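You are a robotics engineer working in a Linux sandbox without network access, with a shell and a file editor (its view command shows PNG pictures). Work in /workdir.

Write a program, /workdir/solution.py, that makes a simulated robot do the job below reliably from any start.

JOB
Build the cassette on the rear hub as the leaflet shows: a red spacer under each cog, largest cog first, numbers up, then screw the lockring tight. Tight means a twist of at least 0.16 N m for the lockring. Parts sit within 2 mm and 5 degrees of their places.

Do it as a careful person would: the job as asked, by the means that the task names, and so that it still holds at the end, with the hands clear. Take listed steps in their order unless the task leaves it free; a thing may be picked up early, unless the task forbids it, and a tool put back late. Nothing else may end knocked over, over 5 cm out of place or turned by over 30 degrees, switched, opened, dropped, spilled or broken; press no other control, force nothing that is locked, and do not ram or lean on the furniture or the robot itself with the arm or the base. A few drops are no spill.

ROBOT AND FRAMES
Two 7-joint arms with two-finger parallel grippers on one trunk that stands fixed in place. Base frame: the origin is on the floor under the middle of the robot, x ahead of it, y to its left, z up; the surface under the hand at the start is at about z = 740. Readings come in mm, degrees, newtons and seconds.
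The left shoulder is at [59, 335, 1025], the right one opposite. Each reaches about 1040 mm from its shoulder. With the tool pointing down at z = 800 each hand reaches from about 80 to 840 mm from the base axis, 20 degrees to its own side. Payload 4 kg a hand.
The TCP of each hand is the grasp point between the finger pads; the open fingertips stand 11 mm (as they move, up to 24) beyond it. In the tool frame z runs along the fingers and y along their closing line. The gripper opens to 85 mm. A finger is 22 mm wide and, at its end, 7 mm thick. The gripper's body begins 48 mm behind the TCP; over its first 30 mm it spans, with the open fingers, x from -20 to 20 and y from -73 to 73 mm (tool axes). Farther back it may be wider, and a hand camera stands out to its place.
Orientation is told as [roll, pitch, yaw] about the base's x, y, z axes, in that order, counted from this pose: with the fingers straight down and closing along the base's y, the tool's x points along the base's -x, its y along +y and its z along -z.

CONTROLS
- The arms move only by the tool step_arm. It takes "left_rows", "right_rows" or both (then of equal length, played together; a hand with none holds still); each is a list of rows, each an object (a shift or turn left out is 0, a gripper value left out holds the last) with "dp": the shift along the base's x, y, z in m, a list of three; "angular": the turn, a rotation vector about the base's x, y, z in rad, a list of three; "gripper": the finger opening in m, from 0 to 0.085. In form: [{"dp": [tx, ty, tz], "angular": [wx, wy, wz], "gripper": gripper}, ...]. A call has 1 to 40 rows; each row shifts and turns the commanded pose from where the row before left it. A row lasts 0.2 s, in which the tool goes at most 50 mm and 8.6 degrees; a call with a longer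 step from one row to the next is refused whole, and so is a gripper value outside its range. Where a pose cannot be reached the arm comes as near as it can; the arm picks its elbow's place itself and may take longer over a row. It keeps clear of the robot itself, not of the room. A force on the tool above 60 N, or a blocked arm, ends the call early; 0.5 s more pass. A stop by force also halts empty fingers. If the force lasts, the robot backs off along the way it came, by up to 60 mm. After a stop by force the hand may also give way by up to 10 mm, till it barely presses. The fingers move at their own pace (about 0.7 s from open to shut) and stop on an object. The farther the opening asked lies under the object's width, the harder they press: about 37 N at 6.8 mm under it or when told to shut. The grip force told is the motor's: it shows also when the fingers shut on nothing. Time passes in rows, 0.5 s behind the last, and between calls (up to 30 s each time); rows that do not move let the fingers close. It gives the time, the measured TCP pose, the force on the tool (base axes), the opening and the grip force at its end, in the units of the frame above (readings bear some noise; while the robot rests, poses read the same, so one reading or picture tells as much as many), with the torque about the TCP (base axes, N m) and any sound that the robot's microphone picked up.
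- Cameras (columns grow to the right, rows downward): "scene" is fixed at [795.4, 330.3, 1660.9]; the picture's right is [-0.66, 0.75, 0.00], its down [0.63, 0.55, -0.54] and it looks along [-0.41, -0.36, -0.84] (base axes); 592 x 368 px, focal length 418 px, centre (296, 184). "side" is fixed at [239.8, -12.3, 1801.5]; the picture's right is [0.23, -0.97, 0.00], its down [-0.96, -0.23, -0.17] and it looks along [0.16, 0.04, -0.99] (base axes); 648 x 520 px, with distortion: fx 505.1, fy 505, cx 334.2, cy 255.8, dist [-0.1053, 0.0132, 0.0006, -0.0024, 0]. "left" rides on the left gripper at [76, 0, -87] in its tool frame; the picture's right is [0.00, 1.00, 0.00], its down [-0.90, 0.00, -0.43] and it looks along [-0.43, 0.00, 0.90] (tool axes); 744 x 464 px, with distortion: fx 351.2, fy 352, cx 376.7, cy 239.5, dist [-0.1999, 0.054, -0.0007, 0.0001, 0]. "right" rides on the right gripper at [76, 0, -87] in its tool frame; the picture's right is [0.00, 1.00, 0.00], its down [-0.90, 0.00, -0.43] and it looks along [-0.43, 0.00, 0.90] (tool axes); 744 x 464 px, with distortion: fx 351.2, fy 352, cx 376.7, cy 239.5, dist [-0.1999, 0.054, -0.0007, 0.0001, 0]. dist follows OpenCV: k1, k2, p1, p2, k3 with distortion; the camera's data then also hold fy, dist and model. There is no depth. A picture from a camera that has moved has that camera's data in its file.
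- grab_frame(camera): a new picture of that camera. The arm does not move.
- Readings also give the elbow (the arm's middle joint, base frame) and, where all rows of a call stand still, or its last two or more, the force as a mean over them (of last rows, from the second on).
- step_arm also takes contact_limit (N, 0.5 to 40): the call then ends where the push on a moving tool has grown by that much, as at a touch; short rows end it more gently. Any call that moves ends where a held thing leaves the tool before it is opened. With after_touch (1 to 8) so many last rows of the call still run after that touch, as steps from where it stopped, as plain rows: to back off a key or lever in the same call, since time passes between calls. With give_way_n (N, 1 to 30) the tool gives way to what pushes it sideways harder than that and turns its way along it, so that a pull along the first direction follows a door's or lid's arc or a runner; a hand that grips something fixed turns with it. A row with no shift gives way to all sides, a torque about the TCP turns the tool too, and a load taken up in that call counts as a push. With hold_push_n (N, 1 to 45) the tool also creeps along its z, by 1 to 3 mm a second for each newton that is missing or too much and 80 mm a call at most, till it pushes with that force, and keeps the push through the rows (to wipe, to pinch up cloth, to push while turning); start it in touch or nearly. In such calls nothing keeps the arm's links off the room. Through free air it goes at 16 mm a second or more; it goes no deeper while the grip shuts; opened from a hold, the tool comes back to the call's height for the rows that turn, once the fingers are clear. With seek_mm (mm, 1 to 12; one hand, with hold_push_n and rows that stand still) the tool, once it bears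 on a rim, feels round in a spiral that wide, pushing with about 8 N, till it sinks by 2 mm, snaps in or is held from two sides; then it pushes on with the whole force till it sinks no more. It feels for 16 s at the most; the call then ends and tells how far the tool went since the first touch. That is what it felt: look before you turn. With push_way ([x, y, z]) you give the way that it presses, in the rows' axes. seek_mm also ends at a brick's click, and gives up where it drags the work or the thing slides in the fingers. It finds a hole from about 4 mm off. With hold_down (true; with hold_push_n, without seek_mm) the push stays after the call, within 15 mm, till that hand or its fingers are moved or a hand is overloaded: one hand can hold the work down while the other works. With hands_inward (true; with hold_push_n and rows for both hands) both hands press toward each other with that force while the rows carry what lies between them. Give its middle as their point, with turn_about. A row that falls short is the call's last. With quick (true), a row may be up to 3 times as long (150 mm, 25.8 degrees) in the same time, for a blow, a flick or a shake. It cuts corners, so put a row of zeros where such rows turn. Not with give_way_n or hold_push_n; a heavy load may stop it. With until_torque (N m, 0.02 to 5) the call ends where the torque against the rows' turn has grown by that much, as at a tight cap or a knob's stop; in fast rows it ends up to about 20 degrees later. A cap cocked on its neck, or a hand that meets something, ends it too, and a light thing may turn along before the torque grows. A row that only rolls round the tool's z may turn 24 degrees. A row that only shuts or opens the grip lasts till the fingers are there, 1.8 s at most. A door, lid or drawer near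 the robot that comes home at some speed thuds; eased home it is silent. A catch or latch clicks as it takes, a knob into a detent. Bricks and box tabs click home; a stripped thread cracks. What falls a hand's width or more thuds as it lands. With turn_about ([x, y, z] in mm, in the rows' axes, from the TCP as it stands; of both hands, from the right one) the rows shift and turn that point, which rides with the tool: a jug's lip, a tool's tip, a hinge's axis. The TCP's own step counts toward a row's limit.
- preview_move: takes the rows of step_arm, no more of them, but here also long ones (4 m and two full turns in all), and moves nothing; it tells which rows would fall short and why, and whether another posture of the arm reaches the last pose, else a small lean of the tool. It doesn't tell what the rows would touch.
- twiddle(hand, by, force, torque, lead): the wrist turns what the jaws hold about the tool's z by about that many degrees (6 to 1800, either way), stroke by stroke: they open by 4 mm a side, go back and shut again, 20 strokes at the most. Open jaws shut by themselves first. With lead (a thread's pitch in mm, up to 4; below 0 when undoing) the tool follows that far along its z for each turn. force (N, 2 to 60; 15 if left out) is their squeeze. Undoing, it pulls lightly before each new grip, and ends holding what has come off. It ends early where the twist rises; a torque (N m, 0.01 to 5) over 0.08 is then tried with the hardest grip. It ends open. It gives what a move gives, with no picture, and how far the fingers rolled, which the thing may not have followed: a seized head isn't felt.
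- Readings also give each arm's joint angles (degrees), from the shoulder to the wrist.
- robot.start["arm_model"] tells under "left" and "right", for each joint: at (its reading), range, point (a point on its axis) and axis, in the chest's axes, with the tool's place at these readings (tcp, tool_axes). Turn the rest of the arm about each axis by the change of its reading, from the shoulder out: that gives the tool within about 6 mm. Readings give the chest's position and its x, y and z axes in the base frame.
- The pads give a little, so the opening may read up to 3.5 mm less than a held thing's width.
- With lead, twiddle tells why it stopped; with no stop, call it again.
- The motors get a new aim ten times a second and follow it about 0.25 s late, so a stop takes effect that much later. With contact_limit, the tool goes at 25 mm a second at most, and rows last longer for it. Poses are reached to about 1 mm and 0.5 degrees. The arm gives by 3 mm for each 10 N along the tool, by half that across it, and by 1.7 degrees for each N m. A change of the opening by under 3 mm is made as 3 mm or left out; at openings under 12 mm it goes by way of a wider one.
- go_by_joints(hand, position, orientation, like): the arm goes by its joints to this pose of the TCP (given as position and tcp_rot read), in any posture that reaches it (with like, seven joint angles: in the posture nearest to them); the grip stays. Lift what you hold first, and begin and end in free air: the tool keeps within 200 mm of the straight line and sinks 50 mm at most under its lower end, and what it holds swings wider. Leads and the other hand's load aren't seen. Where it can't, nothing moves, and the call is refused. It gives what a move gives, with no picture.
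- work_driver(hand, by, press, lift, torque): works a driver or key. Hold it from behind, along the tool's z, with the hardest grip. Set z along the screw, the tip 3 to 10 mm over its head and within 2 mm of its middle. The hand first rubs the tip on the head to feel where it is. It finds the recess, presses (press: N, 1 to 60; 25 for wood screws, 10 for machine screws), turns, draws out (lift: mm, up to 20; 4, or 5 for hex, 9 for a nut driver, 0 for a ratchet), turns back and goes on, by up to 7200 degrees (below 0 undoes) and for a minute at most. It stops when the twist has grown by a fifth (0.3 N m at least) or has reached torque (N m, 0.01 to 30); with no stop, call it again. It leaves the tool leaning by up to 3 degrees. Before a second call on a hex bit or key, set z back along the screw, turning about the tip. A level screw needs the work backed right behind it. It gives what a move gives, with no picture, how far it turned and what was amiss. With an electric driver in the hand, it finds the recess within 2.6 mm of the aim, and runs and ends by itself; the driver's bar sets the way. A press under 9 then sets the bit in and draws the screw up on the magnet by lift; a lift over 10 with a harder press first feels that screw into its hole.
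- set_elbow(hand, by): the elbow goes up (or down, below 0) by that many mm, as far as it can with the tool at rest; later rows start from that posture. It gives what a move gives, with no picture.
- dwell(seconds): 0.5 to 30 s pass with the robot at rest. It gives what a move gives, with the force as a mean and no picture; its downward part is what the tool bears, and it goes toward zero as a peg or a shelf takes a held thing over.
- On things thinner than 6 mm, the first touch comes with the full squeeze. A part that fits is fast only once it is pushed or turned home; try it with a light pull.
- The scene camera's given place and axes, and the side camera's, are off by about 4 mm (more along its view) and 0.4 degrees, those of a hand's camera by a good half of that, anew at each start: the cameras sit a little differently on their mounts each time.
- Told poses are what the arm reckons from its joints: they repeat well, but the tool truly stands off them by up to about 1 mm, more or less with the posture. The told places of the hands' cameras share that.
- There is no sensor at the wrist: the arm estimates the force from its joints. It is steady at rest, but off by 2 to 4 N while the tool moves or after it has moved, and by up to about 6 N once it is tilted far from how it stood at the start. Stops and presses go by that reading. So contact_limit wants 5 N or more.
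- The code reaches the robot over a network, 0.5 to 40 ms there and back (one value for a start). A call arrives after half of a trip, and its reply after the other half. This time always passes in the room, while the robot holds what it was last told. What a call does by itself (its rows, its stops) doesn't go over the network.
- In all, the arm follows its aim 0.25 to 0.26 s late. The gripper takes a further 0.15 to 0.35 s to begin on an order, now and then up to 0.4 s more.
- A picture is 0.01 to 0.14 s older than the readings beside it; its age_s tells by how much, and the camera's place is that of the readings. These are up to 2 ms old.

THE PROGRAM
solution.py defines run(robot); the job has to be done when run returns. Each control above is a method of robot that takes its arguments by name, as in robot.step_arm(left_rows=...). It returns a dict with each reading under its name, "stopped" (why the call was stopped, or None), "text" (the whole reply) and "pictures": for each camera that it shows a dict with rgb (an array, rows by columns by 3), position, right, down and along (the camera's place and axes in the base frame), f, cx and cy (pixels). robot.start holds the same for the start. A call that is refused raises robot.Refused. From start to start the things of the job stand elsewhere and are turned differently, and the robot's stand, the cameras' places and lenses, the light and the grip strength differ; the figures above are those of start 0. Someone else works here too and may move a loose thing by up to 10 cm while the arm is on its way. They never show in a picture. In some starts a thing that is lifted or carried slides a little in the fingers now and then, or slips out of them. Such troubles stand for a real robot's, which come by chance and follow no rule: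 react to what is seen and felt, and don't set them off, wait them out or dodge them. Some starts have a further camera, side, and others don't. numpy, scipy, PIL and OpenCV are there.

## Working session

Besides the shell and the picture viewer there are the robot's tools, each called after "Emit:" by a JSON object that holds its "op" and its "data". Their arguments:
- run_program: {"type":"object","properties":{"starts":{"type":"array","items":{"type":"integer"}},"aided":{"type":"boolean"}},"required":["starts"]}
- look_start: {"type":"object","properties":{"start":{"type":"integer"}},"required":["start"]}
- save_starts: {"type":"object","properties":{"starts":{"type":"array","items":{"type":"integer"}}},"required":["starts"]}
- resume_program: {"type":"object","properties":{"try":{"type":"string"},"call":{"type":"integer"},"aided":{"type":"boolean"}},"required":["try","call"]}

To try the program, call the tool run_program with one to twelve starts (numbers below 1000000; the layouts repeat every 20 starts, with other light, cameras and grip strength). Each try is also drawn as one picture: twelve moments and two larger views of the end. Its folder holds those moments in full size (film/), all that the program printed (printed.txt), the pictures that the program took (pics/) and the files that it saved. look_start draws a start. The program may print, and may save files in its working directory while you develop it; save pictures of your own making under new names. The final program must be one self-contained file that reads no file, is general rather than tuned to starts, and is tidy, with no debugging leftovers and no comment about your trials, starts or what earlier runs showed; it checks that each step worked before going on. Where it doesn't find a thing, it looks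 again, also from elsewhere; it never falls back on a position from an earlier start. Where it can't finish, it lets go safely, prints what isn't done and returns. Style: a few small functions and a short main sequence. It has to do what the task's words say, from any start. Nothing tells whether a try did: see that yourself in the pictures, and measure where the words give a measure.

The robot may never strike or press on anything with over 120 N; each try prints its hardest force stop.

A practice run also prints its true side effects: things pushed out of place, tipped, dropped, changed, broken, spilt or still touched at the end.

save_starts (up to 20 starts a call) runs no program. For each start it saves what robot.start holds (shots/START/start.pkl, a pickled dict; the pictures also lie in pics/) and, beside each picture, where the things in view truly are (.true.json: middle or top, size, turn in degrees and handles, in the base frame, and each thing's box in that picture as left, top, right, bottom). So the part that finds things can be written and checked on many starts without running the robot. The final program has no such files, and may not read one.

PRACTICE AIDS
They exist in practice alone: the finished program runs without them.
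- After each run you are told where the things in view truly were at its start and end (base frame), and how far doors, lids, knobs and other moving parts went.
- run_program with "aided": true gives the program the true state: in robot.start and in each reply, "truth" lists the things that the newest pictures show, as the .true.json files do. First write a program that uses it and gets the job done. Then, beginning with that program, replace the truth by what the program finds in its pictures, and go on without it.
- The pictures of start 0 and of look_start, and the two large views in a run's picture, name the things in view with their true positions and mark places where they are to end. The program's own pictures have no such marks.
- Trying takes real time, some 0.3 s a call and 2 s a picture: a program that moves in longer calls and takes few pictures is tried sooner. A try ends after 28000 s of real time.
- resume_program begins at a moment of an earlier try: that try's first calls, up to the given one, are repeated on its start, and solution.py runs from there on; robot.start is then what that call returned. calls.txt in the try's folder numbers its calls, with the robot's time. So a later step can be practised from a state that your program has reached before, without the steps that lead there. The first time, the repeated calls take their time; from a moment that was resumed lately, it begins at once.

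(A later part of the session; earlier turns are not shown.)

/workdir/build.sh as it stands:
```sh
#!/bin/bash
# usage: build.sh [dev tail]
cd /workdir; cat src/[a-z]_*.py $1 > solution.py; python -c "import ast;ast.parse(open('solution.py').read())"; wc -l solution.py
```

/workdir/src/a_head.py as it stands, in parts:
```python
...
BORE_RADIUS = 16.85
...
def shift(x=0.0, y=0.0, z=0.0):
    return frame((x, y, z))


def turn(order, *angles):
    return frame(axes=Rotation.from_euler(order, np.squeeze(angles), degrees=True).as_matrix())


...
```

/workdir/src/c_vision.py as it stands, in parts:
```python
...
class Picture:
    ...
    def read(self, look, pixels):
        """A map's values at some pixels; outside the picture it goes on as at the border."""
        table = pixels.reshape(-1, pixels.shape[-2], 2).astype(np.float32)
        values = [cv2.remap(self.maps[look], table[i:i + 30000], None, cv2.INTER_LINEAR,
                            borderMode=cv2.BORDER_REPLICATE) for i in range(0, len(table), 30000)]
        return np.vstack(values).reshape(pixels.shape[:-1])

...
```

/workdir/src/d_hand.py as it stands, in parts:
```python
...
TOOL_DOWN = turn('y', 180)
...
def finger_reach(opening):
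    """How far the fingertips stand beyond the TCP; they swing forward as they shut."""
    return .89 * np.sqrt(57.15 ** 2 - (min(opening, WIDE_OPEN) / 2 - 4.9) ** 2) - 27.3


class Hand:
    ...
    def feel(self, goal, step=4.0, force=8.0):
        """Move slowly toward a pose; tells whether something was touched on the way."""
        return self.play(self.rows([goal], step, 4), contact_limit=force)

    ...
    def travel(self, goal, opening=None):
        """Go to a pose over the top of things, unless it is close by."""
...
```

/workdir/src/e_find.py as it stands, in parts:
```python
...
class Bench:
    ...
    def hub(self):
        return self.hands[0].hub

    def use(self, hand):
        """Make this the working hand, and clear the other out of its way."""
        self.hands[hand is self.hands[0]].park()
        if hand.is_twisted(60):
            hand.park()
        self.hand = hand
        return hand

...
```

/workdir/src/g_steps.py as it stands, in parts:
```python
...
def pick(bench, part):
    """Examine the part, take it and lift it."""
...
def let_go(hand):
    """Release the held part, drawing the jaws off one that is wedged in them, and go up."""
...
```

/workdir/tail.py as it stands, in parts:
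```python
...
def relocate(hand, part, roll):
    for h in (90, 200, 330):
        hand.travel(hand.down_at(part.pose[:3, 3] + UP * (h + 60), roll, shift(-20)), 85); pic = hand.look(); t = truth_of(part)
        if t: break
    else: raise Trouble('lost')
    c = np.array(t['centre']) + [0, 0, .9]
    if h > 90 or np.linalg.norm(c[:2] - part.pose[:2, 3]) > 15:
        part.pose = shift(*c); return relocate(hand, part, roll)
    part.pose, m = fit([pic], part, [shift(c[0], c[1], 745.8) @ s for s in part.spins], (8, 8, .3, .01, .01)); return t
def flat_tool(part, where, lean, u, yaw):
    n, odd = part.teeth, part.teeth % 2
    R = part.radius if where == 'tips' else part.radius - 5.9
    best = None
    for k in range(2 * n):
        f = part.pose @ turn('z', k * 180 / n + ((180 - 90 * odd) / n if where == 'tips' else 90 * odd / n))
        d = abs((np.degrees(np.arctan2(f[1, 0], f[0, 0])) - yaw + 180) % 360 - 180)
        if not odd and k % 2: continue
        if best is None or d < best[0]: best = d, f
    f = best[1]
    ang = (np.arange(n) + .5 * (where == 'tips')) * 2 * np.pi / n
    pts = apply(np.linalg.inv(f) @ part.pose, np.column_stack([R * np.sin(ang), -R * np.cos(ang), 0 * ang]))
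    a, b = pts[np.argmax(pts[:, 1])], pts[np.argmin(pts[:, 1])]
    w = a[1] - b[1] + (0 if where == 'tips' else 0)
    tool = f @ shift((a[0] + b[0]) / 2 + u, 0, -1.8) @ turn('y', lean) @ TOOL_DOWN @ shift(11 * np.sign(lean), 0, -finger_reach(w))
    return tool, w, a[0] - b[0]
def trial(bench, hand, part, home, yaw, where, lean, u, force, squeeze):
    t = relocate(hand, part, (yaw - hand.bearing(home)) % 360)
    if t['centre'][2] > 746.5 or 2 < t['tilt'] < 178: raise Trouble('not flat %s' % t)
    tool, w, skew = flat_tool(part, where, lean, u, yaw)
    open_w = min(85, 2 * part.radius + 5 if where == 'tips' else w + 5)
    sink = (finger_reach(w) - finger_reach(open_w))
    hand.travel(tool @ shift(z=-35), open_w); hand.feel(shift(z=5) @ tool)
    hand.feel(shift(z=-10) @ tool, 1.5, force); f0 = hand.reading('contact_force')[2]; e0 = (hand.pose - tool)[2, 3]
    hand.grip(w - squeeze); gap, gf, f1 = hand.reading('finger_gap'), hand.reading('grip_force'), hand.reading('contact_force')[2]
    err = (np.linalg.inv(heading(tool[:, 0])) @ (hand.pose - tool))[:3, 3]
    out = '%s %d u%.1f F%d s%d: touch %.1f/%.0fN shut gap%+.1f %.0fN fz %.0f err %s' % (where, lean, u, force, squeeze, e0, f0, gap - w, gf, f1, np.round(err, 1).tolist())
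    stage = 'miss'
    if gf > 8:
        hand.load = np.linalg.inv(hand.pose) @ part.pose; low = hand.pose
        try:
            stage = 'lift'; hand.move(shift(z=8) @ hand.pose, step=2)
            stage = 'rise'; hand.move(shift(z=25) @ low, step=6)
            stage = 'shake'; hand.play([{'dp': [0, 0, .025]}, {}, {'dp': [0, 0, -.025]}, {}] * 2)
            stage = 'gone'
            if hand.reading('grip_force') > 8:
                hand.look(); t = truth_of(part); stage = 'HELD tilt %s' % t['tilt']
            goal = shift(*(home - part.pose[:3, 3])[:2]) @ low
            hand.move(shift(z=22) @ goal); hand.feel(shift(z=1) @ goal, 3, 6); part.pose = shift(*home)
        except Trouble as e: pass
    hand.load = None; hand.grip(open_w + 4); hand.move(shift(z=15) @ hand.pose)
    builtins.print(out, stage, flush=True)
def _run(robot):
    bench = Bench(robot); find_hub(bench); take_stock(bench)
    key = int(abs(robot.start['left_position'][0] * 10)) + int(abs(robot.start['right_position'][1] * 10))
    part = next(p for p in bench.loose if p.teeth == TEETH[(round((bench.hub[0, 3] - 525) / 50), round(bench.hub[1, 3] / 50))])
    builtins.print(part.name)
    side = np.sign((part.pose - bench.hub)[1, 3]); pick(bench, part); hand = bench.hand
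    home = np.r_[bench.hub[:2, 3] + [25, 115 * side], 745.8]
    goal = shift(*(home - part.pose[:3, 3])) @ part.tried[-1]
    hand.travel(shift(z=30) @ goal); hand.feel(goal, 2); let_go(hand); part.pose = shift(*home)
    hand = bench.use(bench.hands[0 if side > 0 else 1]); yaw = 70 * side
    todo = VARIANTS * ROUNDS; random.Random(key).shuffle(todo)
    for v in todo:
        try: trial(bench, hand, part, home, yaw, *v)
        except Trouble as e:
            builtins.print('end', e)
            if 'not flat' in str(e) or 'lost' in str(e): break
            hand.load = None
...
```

Emit:
{"op": "run_program", "data": {"starts": [20,21,23,24], "aided": true}}

```text
start 20: the program ran to its end; ended at 525 s after 338 calls; force stops 0; side effects: none; picture: runs/055_start20/film.png
truly, at the start (base frame, mm): cassette spacer middle [374.0, 207.0, 755.0], turned -90.0 degrees; twenty-one-tooth cog middle [570.0, 186.0, 761.0], turned -90.0 degrees; cassette spacer middle [374.0, 138.0, 755.0], turned -90.0 degrees; nineteen-tooth cog middle [635.0, 90.0, 761.0], turned -90.0 degrees; cassette spacer middle [374.0, 69.0, 755.0], turned -90.0 degrees; seventeen-tooth cog middle [635.0, -88.0, 761.0], turned -90.0 degrees; cassette spacer middle [374.0, 0.0, 755.0], turned -90.0 degrees; sixteen-tooth cog middle [568.0, -190.0, 761.0], turned -90.0 degrees; cassette spacer middle [374.0, -69.0, 755.0], turned -90.0 degrees; fifteen-tooth cog middle [458.0, 198.0, 761.0], turned -90.0 degrees; cassette spacer middle [374.0, -138.0, 755.0], turned -90.0 degrees; fourteen-tooth cog middle [462.0, 103.0, 761.0], turned -90.0 degrees; cassette spacer middle [374.0, -207.0, 755.0], turned -90.0 degrees; thirteen-tooth cog middle [462.0, -103.0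, 761.0], turned -90.0 degrees; cassette spacer middle [442.0, 0.0, 755.0], turned -90.0 degrees; twelve-tooth cog middle [458.0, -198.0, 761.0], turned -90.0 degrees
truly, at the end (base frame, mm): cassette spacer middle [374.0, 207.0, 755.0], turned -90.0 degrees; twenty-one-tooth cog middle [570.0, 186.0, 761.0], turned -90.0 degrees; cassette spacer middle [374.0, 138.0, 755.0], turned -90.0 degrees; nineteen-tooth cog middle [635.0, 90.0, 761.0], turned -90.0 degrees; cassette spacer middle [374.0, 69.0, 755.0], turned -90.0 degrees; seventeen-tooth cog middle [635.0, -88.0, 761.0], turned -90.0 degrees; cassette spacer middle [374.0, 0.0, 755.0], turned -90.0 degrees; sixteen-tooth cog middle [568.0, -190.0, 761.0], turned -90.0 degrees; cassette spacer middle [374.0, -69.0, 755.0], turned -90.0 degrees; fifteen-tooth cog middle [458.0, 198.0, 761.0], turned -90.0 degrees; cassette spacer middle [374.0, -138.0, 755.0], turned -90.0 degrees; fourteen-tooth cog middle [462.0, 103.0, 761.0], turned -90.0 degrees; cassette spacer middle [374.0, -207.0, 755.0], turned -90.0 degrees; thirteen-tooth cog middle [462.0, -103.0, 761.0], turned -90.0 degrees; cassette spacer middle [442.0, 0.0, 755.0], turned -90.0 degrees; twelve-tooth cog middle [552.0, -114.0, 745.0], turned -131.0 degrees
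12T cog
tips 45 u1.0 F8 s11: touch -0.4/1N shut gap-0.3 25N fz 3 err [-0.8, -0.7, 0.6] HELD tilt 0
gullets 30 u1.5 F8 s11: touch 1.6/3N shut gap-11.3 0N fz 4 err [-0.1, -0.6, 3.0] miss
gullets 30 u0.0 F8 s11: touch 1.5/2N shut gap-11.8 1N fz 6 err [-0.8, -0.1, 3.0] miss
gullets 30 u0.0 F8 s11: touch 2.0/4N shut gap-10.1 1N fz 3 err [-0.6, -1.9, 2.5] miss
tips 30 u-0.5 F8 s11: touch -0.5/1N shut gap-0.3 26N fz 4 err [-0.3, -0.6, 0.5] shake
gullets 30 u1.5 F8 s11: touch 1.5/2N shut gap-10.1 1N fz 4 err [0.1, 0.7, 2.6] miss
gullets 45 u0.0 F8 s11: touch 1.5/3N shut gap-10.9 0N fz 6 err [0.1, -0.3, 2.5] miss
tips 30 u-0.5 F8 s11: touch -0.6/2N shut gap-0.3 26N fz 5 err [-0.1, -1.3, 0.8] HELD tilt 0
tips 30 u2.5 F8 s11: touch -0.4/3N shut gap-0.7 25N fz 4 err [-0.5, -0.2, 0.7] HELD tilt 0
tips 45 u-1.0 F8 s11: touch -0.4/3N shut gap-0.3 27N fz 4 err [-0.7, -0.7, 0.4] shake
tips 30 u1.0 F8 s11: touch -0.8/3N shut gap-10.7 1N fz 8 err [-0.7, -1.5, 3.3] miss
tips 45 u0.0 F8 s11: touch -0.6/1N shut gap-0.7 26N fz 4 err [-1.5, -0.9, 0.3] HELD tilt 0
tips 45 u0.0 F8 s11: touch -0.6/2N shut gap-0.3 26N fz 4 err [-0.5, 0.1, 0.2] shake
gullets 45 u0.0 F8 s11: touch 1.5/1N shut gap-12.1 1N fz 2 err [-1.1, -0.1, 2.7] miss
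tips 45 u1.0 F8 s11: touch -0.6/3N shut gap-0.7 25N fz 4 err [-0.9, -0.5, 0.4] HELD tilt 0
tips 30 u1.0 F8 s11: touch -0.7/2N shut gap-0.7 26N fz 4 err [-1.0, -0.7, 0.6] HELD tilt 0
tips 30 u2.5 F8 s11: touch -0.5/1N shut gap-0.7 25N fz 3 err [-0.7, -0.3, 0.7] HELD tilt 0
tips 45 u-1.0 F8 s11: touch -0.5/2N shut gap-0.3 26N fz 4 err [-0.0, -0.4, 0.5] HELD tilt 0
sim 525 s, real 630 s, 43 pictures {'step_arm': 527, 'grab_frame': 73, 'go_by_joints': 4, 'preview_move': 0}

start 21: the program ran to its end; ended at 474 s after 296 calls; force stops 0; side effects: none; picture: runs/055_start21/film.png
truly, at the start (base frame, mm): cassette spacer middle [424.0, 257.0, 755.0], turned -90.0 degrees; twenty-one-tooth cog middle [620.0, 236.0, 761.0], turned -90.0 degrees; cassette spacer middle [424.0, 188.0, 755.0], turned -90.0 degrees; nineteen-tooth cog middle [685.0, 140.0, 761.0], turned -90.0 degrees; cassette spacer middle [424.0, 119.0, 755.0], turned -90.0 degrees; seventeen-tooth cog middle [685.0, -38.0, 761.0], turned -90.0 degrees; cassette spacer middle [424.0, 50.0, 755.0], turned -90.0 degrees; sixteen-tooth cog middle [618.0, -140.0, 761.0], turned -90.0 degrees; cassette spacer middle [423.0, -19.0, 755.0], turned -90.0 degrees; fifteen-tooth cog middle [508.0, 250.0, 761.0], turned -87.0 degrees; cassette spacer middle [424.0, -88.0, 755.0], turned -90.0 degrees; fourteen-tooth cog middle [512.0, 153.0, 761.0], turned -90.0 degrees; cassette spacer middle [424.0, -157.0, 755.0], turned -90.0 degrees; thirteen-tooth cog middle [512.0, -53.0, 761.0], turned -90.0 degrees; cassette spacer middle [492.0, 50.0, 755.0], turned -90.0 degrees; twelve-tooth cog middle [508.0, -148.0, 761.0], turned -90.0 degrees
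truly, at the end (base frame, mm): cassette spacer middle [424.0, 257.0, 755.0], turned -90.0 degrees; twenty-one-tooth cog middle [620.0, 236.0, 761.0], turned -90.0 degrees; cassette spacer middle [424.0, 188.0, 755.0], turned -90.0 degrees; nineteen-tooth cog middle [685.0, 140.0, 761.0], turned -90.0 degrees; cassette spacer middle [424.0, 119.0, 755.0], turned -90.0 degrees; seventeen-tooth cog middle [678.0, -39.0, 761.0], turned -104.0 degrees; cassette spacer middle [424.0, 50.0, 755.0], turned -90.0 degrees; sixteen-tooth cog middle [620.0, -143.0, 762.0], turned -88.0 degrees; cassette spacer middle [423.0, -19.0, 755.0], turned -90.0 degrees; fifteen-tooth cog middle [508.0, 250.0, 761.0], turned -87.0 degrees; cassette spacer middle [424.0, -88.0, 755.0], turned -90.0 degrees; fourteen-tooth cog middle [512.0, 153.0, 761.0], turned -90.0 degrees; cassette spacer middle [424.0, -157.0, 755.0], turned -90.0 degrees; thirteen-tooth cog middle [618.0, -51.0, 745.0], turned -87.0 degrees; cassette spacer middle [492.0, 50.0, 755.0], turned -90.0 degrees; twelve-tooth cog middle [508.0, -148.0, 761.0], turned -90.0 degrees
13T cog
tips 30 u-0.5 F8 s11: touch -0.5/3N shut gap-11.1 0N fz 7 err [-0.3, -2.5, 3.8] miss
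tips 30 u-0.5 F8 s11: touch -0.6/4N shut gap-10.7 0N fz 2 err [-0.8, -2.0, 3.9] miss
gullets 45 u0.0 F8 s11: touch 1.8/4N shut gap-12.6 1N fz 6 err [-0.9, -1.0, 3.3] miss
tips 45 u0.0 F8 s11: touch -0.5/2N shut gap-1.1 20N fz 6 err [-1.1, -0.2, 1.1] HELD tilt 0
gullets 30 u1.5 F8 s11: touch 1.4/2N shut gap-12.1 1N fz 5 err [-0.9, 0.3, 1.9] miss
gullets 30 u1.5 F8 s11: touch 2.8/5N shut gap-10.5 0N fz 5 err [0.2, -0.9, 3.0] miss
tips 45 u0.0 F8 s11: touch -0.6/3N shut gap-1.1 23N fz 6 err [-1.0, -0.1, 1.0] HELD tilt 0
tips 30 u2.5 F8 s11: touch -0.5/2N shut gap-10.7 0N fz 7 err [0.2, -0.8, 3.4] miss
tips 30 u1.0 F8 s11: touch 1.1/3N shut gap-12.0 0N fz 1 err [-1.4, -1.5, 3.9] miss
tips 30 u1.0 F8 s11: touch -0.5/2N shut gap-17.8 0N fz 9 err [0.0, -1.4, 4.8] miss
gullets 30 u0.0 F8 s11: touch 1.6/2N shut gap-10.5 1N fz 6 err [-0.0, 0.2, 3.4] miss
gullets 45 u0.0 F8 s11: touch 1.5/4N shut gap-10.9 0N fz 5 err [-0.6, -0.7, 2.9] miss
tips 45 u1.0 F8 s11: touch 1.2/4N shut gap-11.1 0N fz 8 err [-0.6, -0.5, 3.2] miss
tips 45 u-1.0 F8 s11: touch 3.9/5N shut gap-11.1 1N fz 3 err [-0.3, -0.5, 3.5] miss
tips 30 u2.5 F8 s11: touch 1.9/5N shut gap-10.7 1N fz 5 err [-0.3, -0.2, 3.5] miss
gullets 30 u0.0 F8 s11: touch 1.4/3N shut gap-12.1 1N fz 6 err [-1.0, -0.7, 3.4] miss
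tips 45 u1.0 F8 s11: touch 4.0/4N shut gap-11.1 0N fz 3 err [-0.6, 0.5, 3.6] miss
tips 45 u-1.0 F8 s11: touch 3.5/5N shut gap-11.1 0N fz 4 err [-1.6, -0.4, 3.2] miss
sim 474 s, real 533 s, 37 pictures {'step_arm': 449, 'go_by_joints': 5, 'grab_frame': 48, 'preview_move': 1}

start 23: the program ran to its end; ended at 550 s after 347 calls; force stops 0; side effects: none; picture: runs/055_start23/film.png
truly, at the start (base frame, mm): cassette spacer middle [324.0, 157.0, 755.0], turned -90.0 degrees; twenty-one-tooth cog middle [520.0, 136.0, 761.0], turned -90.0 degrees; cassette spacer middle [324.0, 88.0, 755.0], turned -90.0 degrees; nineteen-tooth cog middle [585.0, 40.0, 761.0], turned -90.0 degrees; cassette spacer middle [324.0, 19.0, 755.0], turned -90.0 degrees; seventeen-tooth cog middle [585.0, -138.0, 761.0], turned -90.0 degrees; cassette spacer middle [324.0, -50.0, 755.0], turned -90.0 degrees; sixteen-tooth cog middle [518.0, -240.0, 761.0], turned -90.0 degrees; cassette spacer middle [324.0, -119.0, 755.0], turned -90.0 degrees; fifteen-tooth cog middle [408.0, 148.0, 761.0], turned -90.0 degrees; cassette spacer middle [324.0, -188.0, 755.0], turned -90.0 degrees; fourteen-tooth cog middle [412.0, 53.0, 761.0], turned -90.0 degrees; cassette spacer middle [324.0, -257.0, 755.0], turned -90.0 degrees; thirteen-tooth cog middle [412.0, -153.0, 761.0], turned -90.0 degrees; cassette spacer middle [392.0, -50.0, 755.0], turned -90.0 degrees; twelve-tooth cog middle [408.0, -248.0, 761.0], turned -89.0 degrees
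truly, at the end (base frame, mm): cassette spacer middle [324.0, 157.0, 755.0], turned -90.0 degrees; twenty-one-tooth cog middle [520.0, 136.0, 761.0], turned -90.0 degrees; cassette spacer middle [324.0, 88.0, 755.0], turned -90.0 degrees; nineteen-tooth cog middle [585.0, 40.0, 761.0], turned -90.0 degrees; cassette spacer middle [324.0, 19.0, 755.0], turned -90.0 degrees; seventeen-tooth cog middle [586.0, -138.0, 761.0], turned -97.0 degrees; cassette spacer middle [324.0, -50.0, 755.0], turned -90.0 degrees; sixteen-tooth cog middle [501.0, -165.0, 745.0], turned -80.0 degrees; cassette spacer middle [324.0, -119.0, 755.0], turned -90.0 degrees; fifteen-tooth cog middle [408.0, 148.0, 761.0], turned -90.0 degrees; cassette spacer middle [324.0, -188.0, 755.0], turned -90.0 degrees; fourteen-tooth cog middle [412.0, 53.0, 761.0], turned -90.0 degrees; cassette spacer middle [324.0, -257.0, 755.0], turned -90.0 degrees; thirteen-tooth cog middle [412.0, -153.0, 761.0], turned -90.0 degrees; cassette spacer middle [392.0, -50.0, 755.0], turned -90.0 degrees; twelve-tooth cog middle [408.0, -248.0, 761.0], turned -89.0 degrees
16T cog
tips 30 u-0.5 F8 s11: touch -1.1/1N shut gap-0.4 34N fz 5 err [-0.3, -1.1, 0.6] HELD tilt 0
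tips 45 u-1.0 F8 s11: touch -1.2/3N shut gap-0.4 35N fz 4 err [-1.1, -0.9, 0.3] HELD tilt 0
gullets 45 u0.0 F8 s11: touch 0.9/4N shut gap-10.9 1N fz 6 err [-0.5, -0.9, 3.2] miss
gullets 30 u1.5 F8 s11: touch 1.7/4N shut gap-12.9 2N fz 8 err [-1.3, -0.9, 3.7] miss
gullets 30 u1.5 F8 s11: touch 2.7/8N shut gap-10.6 1N fz 9 err [-1.3, -0.7, 3.6] miss
tips 45 u-1.0 F8 s11: touch -0.9/2N shut gap-0.4 35N fz 5 err [-0.8, -1.3, 0.5] HELD tilt 0
tips 30 u2.5 F8 s11: touch -1.4/2N shut gap-10.8 0N fz 3 err [-0.3, -1.1, 4.0] miss
gullets 45 u0.0 F8 s11: touch 0.8/3N shut gap-10.9 0N fz 5 err [-1.6, -1.0, 3.3] miss
tips 45 u0.0 F8 s11: touch -1.1/2N shut gap-0.4 35N fz 5 err [-1.1, -0.5, 0.2] HELD tilt 0
tips 30 u1.0 F8 s11: touch -1.2/2N shut gap-0.4 35N fz 5 err [0.2, -0.7, 0.5] HELD tilt 0
gullets 30 u0.0 F8 s11: touch 1.0/3N shut gap-15.0 2N fz 8 err [-0.3, -0.7, 4.2] miss
gullets 30 u0.0 F8 s11: touch 1.9/7N shut gap-10.9 0N fz 8 err [-0.5, -1.7, 3.7] miss
tips 30 u1.0 F8 s11: touch -1.1/5N shut gap-0.4 36N fz 8 err [-0.2, 0.3, 0.6] HELD tilt 0
tips 45 u1.0 F8 s11: touch -1.1/2N shut gap-0.7 34N fz 4 err [-0.3, -0.6, 0.5] HELD tilt 0
tips 30 u2.5 F8 s11: touch -1.1/2N shut gap-9.4 4N fz 8 err [-1.3, -1.5, 2.5] miss
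tips 30 u-0.5 F8 s11: touch -1.4/2N shut gap-0.4 35N fz 6 err [-1.0, -0.8, 0.7] HELD tilt 0
tips 45 u1.0 F8 s11: touch -1.2/3N shut gap-0.7 33N fz 5 err [-1.0, -1.0, 0.5] HELD tilt 0
tips 45 u0.0 F8 s11: touch -1.0/2N shut gap-0.4 36N fz 5 err [-0.6, -0.7, 0.6] HELD tilt 0
sim 550 s, real 690 s, 47 pictures {'step_arm': 592, 'grab_frame': 63, 'go_by_joints': 5, 'preview_move': 0}

start 24: the program ran to its end; ended at 493 s after 316 calls; force stops 0; side effects: none; picture: runs/055_start24/film.png
truly, at the start (base frame, mm): cassette spacer middle [274.0, 157.0, 755.0], turned -90.0 degrees; twenty-one-tooth cog middle [470.0, 136.0, 761.0], turned -90.0 degrees; cassette spacer middle [274.0, 88.0, 755.0], turned -90.0 degrees; nineteen-tooth cog middle [535.0, 40.0, 761.0], turned -90.0 degrees; cassette spacer middle [274.0, 19.0, 755.0], turned -90.0 degrees; seventeen-tooth cog middle [535.0, -138.0, 761.0], turned -90.0 degrees; cassette spacer middle [274.0, -50.0, 755.0], turned -90.0 degrees; sixteen-tooth cog middle [468.0, -240.0, 761.0], turned -90.0 degrees; cassette spacer middle [274.0, -119.0, 755.0], turned -90.0 degrees; fifteen-tooth cog middle [358.0, 148.0, 761.0], turned -90.0 degrees; cassette spacer middle [274.0, -188.0, 755.0], turned -90.0 degrees; fourteen-tooth cog middle [363.0, 53.0, 761.0], turned -91.0 degrees; cassette spacer middle [274.0, -257.0, 755.0], turned -90.0 degrees; thirteen-tooth cog middle [362.0, -153.0, 761.0], turned -90.0 degrees; cassette spacer middle [342.0, -50.0, 755.0], turned -90.0 degrees; twelve-tooth cog middle [358.0, -248.0, 761.0], turned -90.0 degrees
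truly, at the end (base frame, mm): cassette spacer middle [274.0, 157.0, 755.0], turned -90.0 degrees; twenty-one-tooth cog middle [470.0, 136.0, 761.0], turned -90.0 degrees; cassette spacer middle [274.0, 88.0, 755.0], turned -90.0 degrees; nineteen-tooth cog middle [535.0, 40.0, 761.0], turned -90.0 degrees; cassette spacer middle [274.0, 19.0, 755.0], turned -90.0 degrees; seventeen-tooth cog middle [477.0, -153.0, 745.0], turned -101.0 degrees; cassette spacer middle [274.0, -50.0, 755.0], turned -90.0 degrees; sixteen-tooth cog middle [468.0, -240.0, 761.0], turned -90.0 degrees; cassette spacer middle [274.0, -119.0, 755.0], turned -90.0 degrees; fifteen-tooth cog middle [358.0, 148.0, 761.0], turned -90.0 degrees; cassette spacer middle [274.0, -188.0, 755.0], turned -90.0 degrees; fourteen-tooth cog middle [363.0, 53.0, 761.0], turned -91.0 degrees; cassette spacer middle [274.0, -257.0, 755.0], turned -90.0 degrees; thirteen-tooth cog middle [362.0, -153.0, 761.0], turned -90.0 degrees; cassette spacer middle [342.0, -50.0, 755.0], turned -90.0 degrees; twelve-tooth cog middle [358.0, -248.0, 761.0], turned -90.0 degrees
17T cog
tips 45 u0.0 F8 s11: touch -1.4/0N shut gap+0.1 32N fz 4 err [-1.6, -0.6, -0.0] HELD tilt 0
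tips 30 u2.5 F8 s11: touch -2.2/0N shut gap+0.1 31N fz 4 err [-0.6, -0.2, -0.2] HELD tilt 0
tips 30 u-0.5 F8 s11: touch -2.1/-0N shut gap-12.7 6N fz 12 err [-0.2, -0.6, 3.9] miss
tips 30 u1.0 F8 s11: touch -2.2/0N shut gap+0.1 31N fz 4 err [-1.1, -0.8, -0.1] HELD tilt 0
tips 45 u1.0 F8 s11: touch -1.8/1N shut gap+0.1 31N fz 3 err [-0.3, -0.4, -0.1] HELD tilt 0
tips 30 u2.5 F8 s11: touch -2.1/1N shut gap+0.1 30N fz 3 err [-0.6, -0.3, -0.0] HELD tilt 0
gullets 30 u1.5 F8 s11: touch 0.0/1N shut gap-12.0 3N fz 7 err [0.1, -0.4, 3.4] miss
gullets 30 u1.5 F8 s11: touch 0.2/1N shut gap-12.0 2N fz 7 err [-1.0, -0.3, 3.4] miss
tips 45 u-1.0 F8 s11: touch -1.7/0N shut gap+0.1 31N fz 3 err [-1.3, -0.2, 0.2] shake
tips 45 u1.0 F8 s11: touch 7.1/3N shut gap-10.4 0N fz 1 err [-0.1, 0.5, 5.9] miss
gullets 45 u0.0 F8 s11: touch 0.7/0N shut gap-10.4 1N fz 4 err [0.1, 0.3, 2.9] miss
tips 45 u-1.0 F8 s11: touch 7.1/1N shut gap-10.0 1N fz 4 err [-9.8, -1.1, 9.9] miss
tips 30 u-0.5 F8 s11: touch 12.7/1N shut gap-11.2 0N fz -1 err [-5.4, 0.4, 11.4] miss
tips 45 u0.0 F8 s11: touch 6.5/2N shut gap-10.4 2N fz 7 err [-5.2, -1.7, 9.9] miss
tips 30 u1.0 F8 s11: touch 4.9/2N shut gap-10.4 3N fz 10 err [-6.1, -2.9, 9.6] miss
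gullets 30 u0.0 F8 s11: touch 3.9/1N shut gap-11.2 0N fz -3 err [0.1, -0.9, 4.0] miss
gullets 45 u0.0 F8 s11: touch 6.8/2N shut gap-11.2 0N fz 0 err [-3.8, -0.2, 5.8] miss
gullets 30 u0.0 F8 s11: touch 0.2/1N shut gap-12.0 3N fz 6 err [-1.1, -0.9, 3.2] miss
sim 493 s, real 551 s, 40 pictures {'step_arm': 464, 'go_by_joints': 3, 'grab_frame': 53, 'preview_move': 2}
```

```bash
cd /workdir && python - <<'E'
s=open('x6.py').read()
a=s.index('def flat_tool'); b=s.index('def trial')
s=s[:a]+'''def flat_tool(part, where, lean, u, yaw):
    n, odd = part.teeth, part.teeth % 2
    R = part.radius
    phase = {'tip': (180 - 90 * odd) / n, 'mid': (180 - 90 * odd) / n, 'off': 0, 'pinch': 180 / n, 'pinchoff': 0}[where]
    fs = [part.pose @ turn('z', k * 360 / n + phase) for k in range(n)]
    if 'pinch' in where: fs = [f @ shift(y=-(R + BORE_RADIUS) / 2) for f in fs]
    if where == 'tip': fs = [f @ shift(odd * R * np.pi / 2 / n) for f in fs]
    fs += [f @ turn('z', 180) for f in fs]
    f = min(fs, key=lambda f: abs((np.degrees(np.arctan2(f[1, 0], f[0, 0])) - yaw + 180) % 360 - 180))
    w = R - BORE_RADIUS if 'pinch' in where else 2 * R
    return f @ shift(u, 0, -1.8) @ turn('y', lean) @ TOOL_DOWN @ shift(11 * np.sign(lean), 0, -finger_reach(w)), w, 0
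'''+s[b:]
s=s.replace("open_w = min(85, 2 * part.radius + 5 if where == 'tips' else w + 5)","open_w = min(85, w + 6)")
s=s.replace("shift(c[0], c[1], 745.8)","shift(c[0], c[1], 741.8)").replace("home = np.r_[bench.hub[:2, 3] + [25, 115 * side], 745.8]","side = -1; home = np.r_[bench.hub[:2, 3] + [-40, -320], 741.8]")
s=s.replace("hand.travel(shift(z=30) @ goal); hand.feel(goal, 2); let_go(hand)","hand.travel(shift(z=30) @ goal); hand.feel(goal, 2); let_go(hand)")
s=s.replace("yaw = 70 * side","yaw = 150")
s=s.replace("side = np.sign((part.pose - bench.hub)[1, 3]); pick(bench, part)","hands = bench.hands; bench.use(hands[1]); plan = plan_grasp; globals()['plan_grasp'] = lambda b, p, h: plan(b, p, hands[1:]); pick(bench, part)")
s=s.replace("for v in todo:\n","for v in todo:\n        if part.too_wide and 'pinch' not in v[0]: continue\n        if not part.teeth % 2 and v[0] == 'mid': continue\n")
s=s[:s.index('TEETH = ')]+'''TEETH = {(0, 0): 13, (1, 1): 17, (-1, -1): 19, (-2, -1): 14, (0, 2): 21}
ROUNDS = 2
VARIANTS = [(w, 45, .7, 8, s) for w in ('tip', 'mid', 'off', 'pinch', 'pinchoff') for s in (3, 11)]
'''
open('x6.py','w').write(s)
E
cat dev.py x6.py > tail.py; ./build.sh tail.py
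```

```text
1205 solution.py
```

Emit:
{"op": "run_program", "data": {"starts": [20,21,23,27], "aided": true}}

```text
start 20: the program ran to its end; ended at 372 s after 247 calls; force stops 0; side effects: none; picture: runs/056_start20/film.png
truly, at the start (base frame, mm): cassette spacer middle [374.0, 207.0, 755.0], turned -90.0 degrees; twenty-one-tooth cog middle [570.0, 186.0, 761.0], turned -90.0 degrees; cassette spacer middle [374.0, 138.0, 755.0], turned -90.0 degrees; nineteen-tooth cog middle [635.0, 90.0, 761.0], turned -90.0 degrees; cassette spacer middle [374.0, 69.0, 755.0], turned -90.0 degrees; seventeen-tooth cog middle [635.0, -88.0, 761.0], turned -90.0 degrees; cassette spacer middle [374.0, 0.0, 755.0], turned -90.0 degrees; sixteen-tooth cog middle [568.0, -190.0, 761.0], turned -90.0 degrees; cassette spacer middle [374.0, -69.0, 755.0], turned -90.0 degrees; fifteen-tooth cog middle [458.0, 198.0, 761.0], turned -90.0 degrees; cassette spacer middle [374.0, -138.0, 755.0], turned -90.0 degrees; fourteen-tooth cog middle [462.0, 103.0, 761.0], turned -90.0 degrees; cassette spacer middle [374.0, -207.0, 755.0], turned -90.0 degrees; thirteen-tooth cog middle [462.0, -103.0, 761.0], turned -90.0 degrees; cassette spacer middle [442.0, 0.0, 755.0], turned -90.0 degrees; twelve-tooth cog middle [458.0, -198.0, 761.0], turned -90.0 degrees
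truly, at the end (base frame, mm): cassette spacer middle [374.0, 207.0, 755.0], turned -90.0 degrees; twenty-one-tooth cog middle [570.0, 186.0, 761.0], turned -90.0 degrees; cassette spacer middle [374.0, 138.0, 755.0], turned -90.0 degrees; nineteen-tooth cog middle [635.0, 90.0, 761.0], turned -90.0 degrees; cassette spacer middle [374.0, 69.0, 755.0], turned -90.0 degrees; seventeen-tooth cog middle [635.0, -88.0, 761.0], turned -90.0 degrees; cassette spacer middle [374.0, 0.0, 755.0], turned -90.0 degrees; sixteen-tooth cog middle [568.0, -190.0, 761.0], turned -90.0 degrees; cassette spacer middle [374.0, -69.0, 755.0], turned -90.0 degrees; fifteen-tooth cog middle [458.0, 198.0, 761.0], turned -90.0 degrees; cassette spacer middle [374.0, -138.0, 755.0], turned -90.0 degrees; fourteen-tooth cog middle [462.0, 103.0, 761.0], turned -90.0 degrees; cassette spacer middle [374.0, -207.0, 755.0], turned -90.0 degrees; thirteen-tooth cog middle [469.0, -324.0, 741.0], turned -58.0 degrees; cassette spacer middle [442.0, 0.0, 755.0], turned -90.0 degrees; twelve-tooth cog middle [458.0, -198.0, 761.0], turned -90.0 degrees
13T cog
end the right hand fell short of its goal
end the right hand fell short of its goal
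end the right hand fell short of its goal
pinch 45 u0.7 F8 s11: touch 0.3/2N shut gap+0.3 29N fz 2 err [0.2, 0.8, 0.4] shake
end the right hand fell short of its goal
tip 45 u0.7 F8 s3: touch -0.6/1N shut gap-2.7 0N fz 3 err [0.4, -0.1, 1.8] miss
end the right hand fell short of its goal
end the right hand fell short of its goal
end the right hand fell short of its goal
pinchoff 45 u0.7 F8 s11: touch 0.3/0N shut gap-2.1 29N fz 1 err [-0.3, 0.7, 0.6] lift
end the right hand fell short of its goal
end the right hand fell short of its goal
end the right hand fell short of its goal
end the right hand fell short of its goal
end the right hand fell short of its goal
end the right hand fell short of its goal
end the right hand fell short of its goal
end the right hand fell short of its goal
end the right hand fell short of its goal
end the right hand fell short of its goal
sim 372 s, real 520 s, 37 pictures {'step_arm': 421, 'grab_frame': 59, 'go_by_joints': 7, 'preview_move': 1}

start 21: the program ran to its end; ended at 615 s after 377 calls; force stops 0; side effects: none; picture: runs/056_start21/film.png
truly, at the start (base frame, mm): cassette spacer middle [424.0, 257.0, 755.0], turned -90.0 degrees; twenty-one-tooth cog middle [620.0, 236.0, 761.0], turned -90.0 degrees; cassette spacer middle [424.0, 188.0, 755.0], turned -90.0 degrees; nineteen-tooth cog middle [685.0, 140.0, 761.0], turned -90.0 degrees; cassette spacer middle [424.0, 119.0, 755.0], turned -90.0 degrees; seventeen-tooth cog middle [685.0, -38.0, 761.0], turned -90.0 degrees; cassette spacer middle [424.0, 50.0, 755.0], turned -90.0 degrees; sixteen-tooth cog middle [618.0, -140.0, 761.0], turned -90.0 degrees; cassette spacer middle [423.0, -19.0, 755.0], turned -90.0 degrees; fifteen-tooth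 cog middle [508.0, 250.0, 761.0], turned -87.0 degrees; cassette spacer middle [424.0, -88.0, 755.0], turned -90.0 degrees; fourteen-tooth cog middle [512.0, 153.0, 761.0], turned -90.0 degrees; cassette spacer middle [424.0, -157.0, 755.0], turned -90.0 degrees; thirteen-tooth cog middle [512.0, -53.0, 761.0], turned -90.0 degrees; cassette spacer middle [492.0, 50.0, 755.0], turned -90.0 degrees; twelve-tooth cog middle [508.0, -148.0, 761.0], turned -90.0 degrees
truly, at the end (base frame, mm): cassette spacer middle [424.0, 257.0, 755.0], turned -90.0 degrees; twenty-one-tooth cog middle [620.0, 236.0, 761.0], turned -90.0 degrees; cassette spacer middle [424.0, 188.0, 755.0], turned -90.0 degrees; nineteen-tooth cog middle [685.0, 140.0, 761.0], turned -90.0 degrees; cassette spacer middle [424.0, 119.0, 755.0], turned -90.0 degrees; seventeen-tooth cog middle [529.0, -278.0, 741.0], turned -90.0 degrees; cassette spacer middle [424.0, 50.0, 755.0], turned -90.0 degrees; sixteen-tooth cog middle [618.0, -140.0, 761.0], turned -90.0 degrees; cassette spacer middle [423.0, -19.0, 755.0], turned -90.0 degrees; fifteen-tooth cog middle [508.0, 250.0, 761.0], turned -87.0 degrees; cassette spacer middle [424.0, -88.0, 755.0], turned -90.0 degrees; fourteen-tooth cog middle [512.0, 153.0, 761.0], turned -90.0 degrees; cassette spacer middle [424.0, -157.0, 755.0], turned -90.0 degrees; thirteen-tooth cog middle [512.0, -53.0, 761.0], turned -90.0 degrees; cassette spacer middle [492.0, 50.0, 755.0], turned -90.0 degrees; twelve-tooth cog middle [508.0, -148.0, 761.0], turned -90.0 degrees
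17T cog
tip 45 u0.7 F8 s3: touch -1.5/2N shut gap-1.9 2N fz 5 err [-1.3, 0.5, 0.3] miss
pinchoff 45 u0.7 F8 s11: touch 0.4/1N shut gap-11.7 0N fz 2 err [0.5, -0.2, 2.3] miss
pinchoff 45 u0.7 F8 s3: touch 0.4/0N shut gap-2.5 0N fz 2 err [0.2, 0.5, 2.2] miss
mid 45 u0.7 F8 s11: touch -1.6/2N shut gap-0.6 22N fz 5 err [-0.3, 0.1, 0.3] HELD tilt 0
pinch 45 u0.7 F8 s3: touch -0.2/1N shut gap-0.2 18N fz 4 err [-0.6, -0.0, 0.3] shake
pinch 45 u0.7 F8 s11: touch -0.1/2N shut gap-2.1 19N fz 4 err [-0.8, 0.3, 0.7] lift
off 45 u0.7 F8 s3: touch -1.5/1N shut gap-0.6 17N fz 6 err [0.4, 0.1, 0.5] HELD tilt 0
mid 45 u0.7 F8 s3: touch -1.8/3N shut gap-0.6 17N fz 6 err [-0.7, 0.3, 0.4] HELD tilt 0
tip 45 u0.7 F8 s3: touch -1.7/2N shut gap-1.5 23N fz 6 err [0.3, -0.4, 0.4] lift
tip 45 u0.7 F8 s11: touch -1.4/4N shut gap-9.1 17N fz 10 err [-0.0, -0.4, 2.1] lift
pinch 45 u0.7 F8 s3: touch 0.1/3N shut gap-3.3 0N fz -0 err [0.8, -0.1, 2.2] miss
pinchoff 45 u0.7 F8 s3: touch 0.1/2N shut gap-2.5 0N fz -1 err [0.3, 0.7, 2.3] miss
mid 45 u0.7 F8 s11: touch -1.4/2N shut gap-0.6 22N fz 5 err [0.5, -0.3, 0.5] HELD tilt 0
off 45 u0.7 F8 s3: touch -1.5/1N shut gap-0.2 18N fz 6 err [0.4, -0.4, 0.3] HELD tilt 0
tip 45 u0.7 F8 s11: touch -1.4/2N shut gap-2.3 21N fz 5 err [-0.6, 1.5, 1.1] HELD tilt 0
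pinch 45 u0.7 F8 s11: touch 0.4/3N shut gap-11.7 0N fz 0 err [-0.1, 1.2, 2.4] miss
off 45 u0.7 F8 s11: touch -0.3/9N shut gap-0.6 20N fz 1 err [-1.0, 1.6, 0.7] HELD tilt 0
off 45 u0.7 F8 s11: touch 0.4/5N shut gap-1.5 24N fz 5 err [0.1, -0.4, 1.0] HELD tilt 0
mid 45 u0.7 F8 s3: touch -1.3/3N shut gap-0.6 17N fz 5 err [-0.4, 0.5, 0.6] HELD tilt 0
pinchoff 45 u0.7 F8 s11: touch 0.3/3N shut gap-10.5 1N fz 5 err [0.4, 1.3, 2.0] miss
sim 615 s, real 791 s, 47 pictures {'step_arm': 684, 'go_by_joints': 9, 'grab_frame': 65, 'preview_move': 1}

start 23: the program ran to its end; ended at 323 s after 214 calls; force stops 0; side effects: none; picture: runs/056_start23/film.png
truly, at the start (base frame, mm): cassette spacer middle [324.0, 157.0, 755.0], turned -90.0 degrees; twenty-one-tooth cog middle [520.0, 136.0, 761.0], turned -90.0 degrees; cassette spacer middle [324.0, 88.0, 755.0], turned -90.0 degrees; nineteen-tooth cog middle [585.0, 40.0, 761.0], turned -90.0 degrees; cassette spacer middle [324.0, 19.0, 755.0], turned -90.0 degrees; seventeen-tooth cog middle [585.0, -138.0, 761.0], turned -90.0 degrees; cassette spacer middle [324.0, -50.0, 755.0], turned -90.0 degrees; sixteen-tooth cog middle [518.0, -240.0, 761.0], turned -90.0 degrees; cassette spacer middle [324.0, -119.0, 755.0], turned -90.0 degrees; fifteen-tooth cog middle [408.0, 148.0, 761.0], turned -90.0 degrees; cassette spacer middle [324.0, -188.0, 755.0], turned -90.0 degrees; fourteen-tooth cog middle [412.0, 53.0, 761.0], turned -90.0 degrees; cassette spacer middle [324.0, -257.0, 755.0], turned -90.0 degrees; thirteen-tooth cog middle [412.0, -153.0, 761.0], turned -90.0 degrees; cassette spacer middle [392.0, -50.0, 755.0], turned -90.0 degrees; twelve-tooth cog middle [408.0, -248.0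, 761.0], turned -89.0 degrees
truly, at the end (base frame, mm): cassette spacer middle [324.0, 157.0, 755.0], turned -90.0 degrees; twenty-one-tooth cog middle [520.0, 136.0, 761.0], turned -90.0 degrees; cassette spacer middle [324.0, 88.0, 755.0], turned -90.0 degrees; nineteen-tooth cog middle [433.0, -370.0, 741.0], turned -90.0 degrees; cassette spacer middle [324.0, 19.0, 755.0], turned -90.0 degrees; seventeen-tooth cog middle [585.0, -138.0, 761.0], turned -90.0 degrees; cassette spacer middle [324.0, -50.0, 755.0], turned -90.0 degrees; sixteen-tooth cog middle [518.0, -240.0, 761.0], turned -90.0 degrees; cassette spacer middle [324.0, -119.0, 755.0], turned -90.0 degrees; fifteen-tooth cog middle [408.0, 148.0, 761.0], turned -90.0 degrees; cassette spacer middle [324.0, -188.0, 755.0], turned -90.0 degrees; fourteen-tooth cog middle [412.0, 53.0, 761.0], turned -90.0 degrees; cassette spacer middle [324.0, -257.0, 755.0], turned -90.0 degrees; thirteen-tooth cog middle [412.0, -153.0, 761.0], turned -90.0 degrees; cassette spacer middle [392.0, -50.0, 755.0], turned -90.0 degrees; twelve-tooth cog middle [408.0, -248.0, 761.0], turned -89.0 degrees
19T cog
end the right hand fell short of its goal
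end the right hand fell short of its goal
end the right hand fell short of its goal
end the right hand fell short of its goal
end the right hand fell short of its goal
end the right hand fell short of its goal
end the right hand fell short of its goal
end the right hand fell short of its goal
end the right hand fell short of its goal
end the right hand fell short of its goal
end the right hand fell short of its goal
end the right hand fell short of its goal
end the right hand fell short of its goal
end the right hand fell short of its goal
end the right hand fell short of its goal
end the right hand fell short of its goal
end the right hand fell short of its goal
end the right hand fell short of its goal
end the right hand fell short of its goal
end the right hand fell short of its goal
sim 323 s, real 432 s, 39 pictures {'step_arm': 329, 'grab_frame': 55, 'go_by_joints': 11, 'preview_move': 1}

start 27: the program ran to its end; ended at 142 s after 69 calls; force stops 0; side effects: none; picture: runs/056_start27/film.png
truly, at the start (base frame, mm): cassette spacer middle [374.0, 307.0, 755.0], turned -90.0 degrees; twenty-one-tooth cog middle [570.0, 286.0, 761.0], turned -90.0 degrees; cassette spacer middle [374.0, 238.0, 755.0], turned -90.0 degrees; nineteen-tooth cog middle [635.0, 190.0, 761.0], turned -90.0 degrees; cassette spacer middle [374.0, 169.0, 755.0], turned -90.0 degrees; seventeen-tooth cog middle [635.0, 12.0, 761.0], turned -90.0 degrees; cassette spacer middle [374.0, 100.0, 755.0], turned -90.0 degrees; sixteen-tooth cog middle [568.0, -90.0, 761.0], turned -90.0 degrees; cassette spacer middle [374.0, 31.0, 755.0], turned -90.0 degrees; fifteen-tooth cog middle [458.0, 298.0, 761.0], turned -90.0 degrees; cassette spacer middle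 [374.0, -38.0, 755.0], turned -90.0 degrees; fourteen-tooth cog middle [462.0, 203.0, 761.0], turned -90.0 degrees; cassette spacer middle [374.0, -107.0, 755.0], turned -90.0 degrees; thirteen-tooth cog middle [462.0, -3.0, 761.0], turned -90.0 degrees; cassette spacer middle [442.0, 100.0, 755.0], turned -90.0 degrees; twelve-tooth cog middle [458.0, -98.0, 761.0], turned -90.0 degrees
truly, at the end (base frame, mm): cassette spacer middle [374.0, 307.0, 755.0], turned -90.0 degrees; twenty-one-tooth cog middle [570.0, 287.0, 761.0], turned -91.0 degrees; cassette spacer middle [374.0, 238.0, 755.0], turned -90.0 degrees; nineteen-tooth cog middle [635.0, 190.0, 761.0], turned -90.0 degrees; cassette spacer middle [374.0, 169.0, 755.0], turned -90.0 degrees; seventeen-tooth cog middle [635.0, 12.0, 761.0], turned -90.0 degrees; cassette spacer middle [374.0, 100.0, 755.0], turned -90.0 degrees; sixteen-tooth cog middle [568.0, -90.0, 761.0], turned -90.0 degrees; cassette spacer middle [374.0, 31.0, 755.0], turned -90.0 degrees; fifteen-tooth cog middle [458.0, 298.0, 761.0], turned -90.0 degrees; cassette spacer middle [374.0, -38.0, 755.0], turned -90.0 degrees; fourteen-tooth cog middle [462.0, 203.0, 761.0], turned -90.0 degrees; cassette spacer middle [374.0, -107.0, 755.0], turned -90.0 degrees; thirteen-tooth cog middle [462.0, -3.0, 761.0], turned -90.0 degrees; cassette spacer middle [442.0, 100.0, 755.0], turned -90.0 degrees; twelve-tooth cog middle [458.0, -98.0, 761.0], turned -90.0 degrees
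21T cog
end not flat {'name': 'twenty-one-tooth cog', 'centre': [570.0, 287.0, 761.0], 'size': [89.0, 89.0, 2.0], 'yaw': -91.0, 'tilt': 0, 'foot_top_z': [760.0, 762.0]}
sim 142 s, real 210 s, 17 pictures {'step_arm': 140, 'go_by_joints': 7, 'grab_frame': 31, 'preview_move': 1}
```

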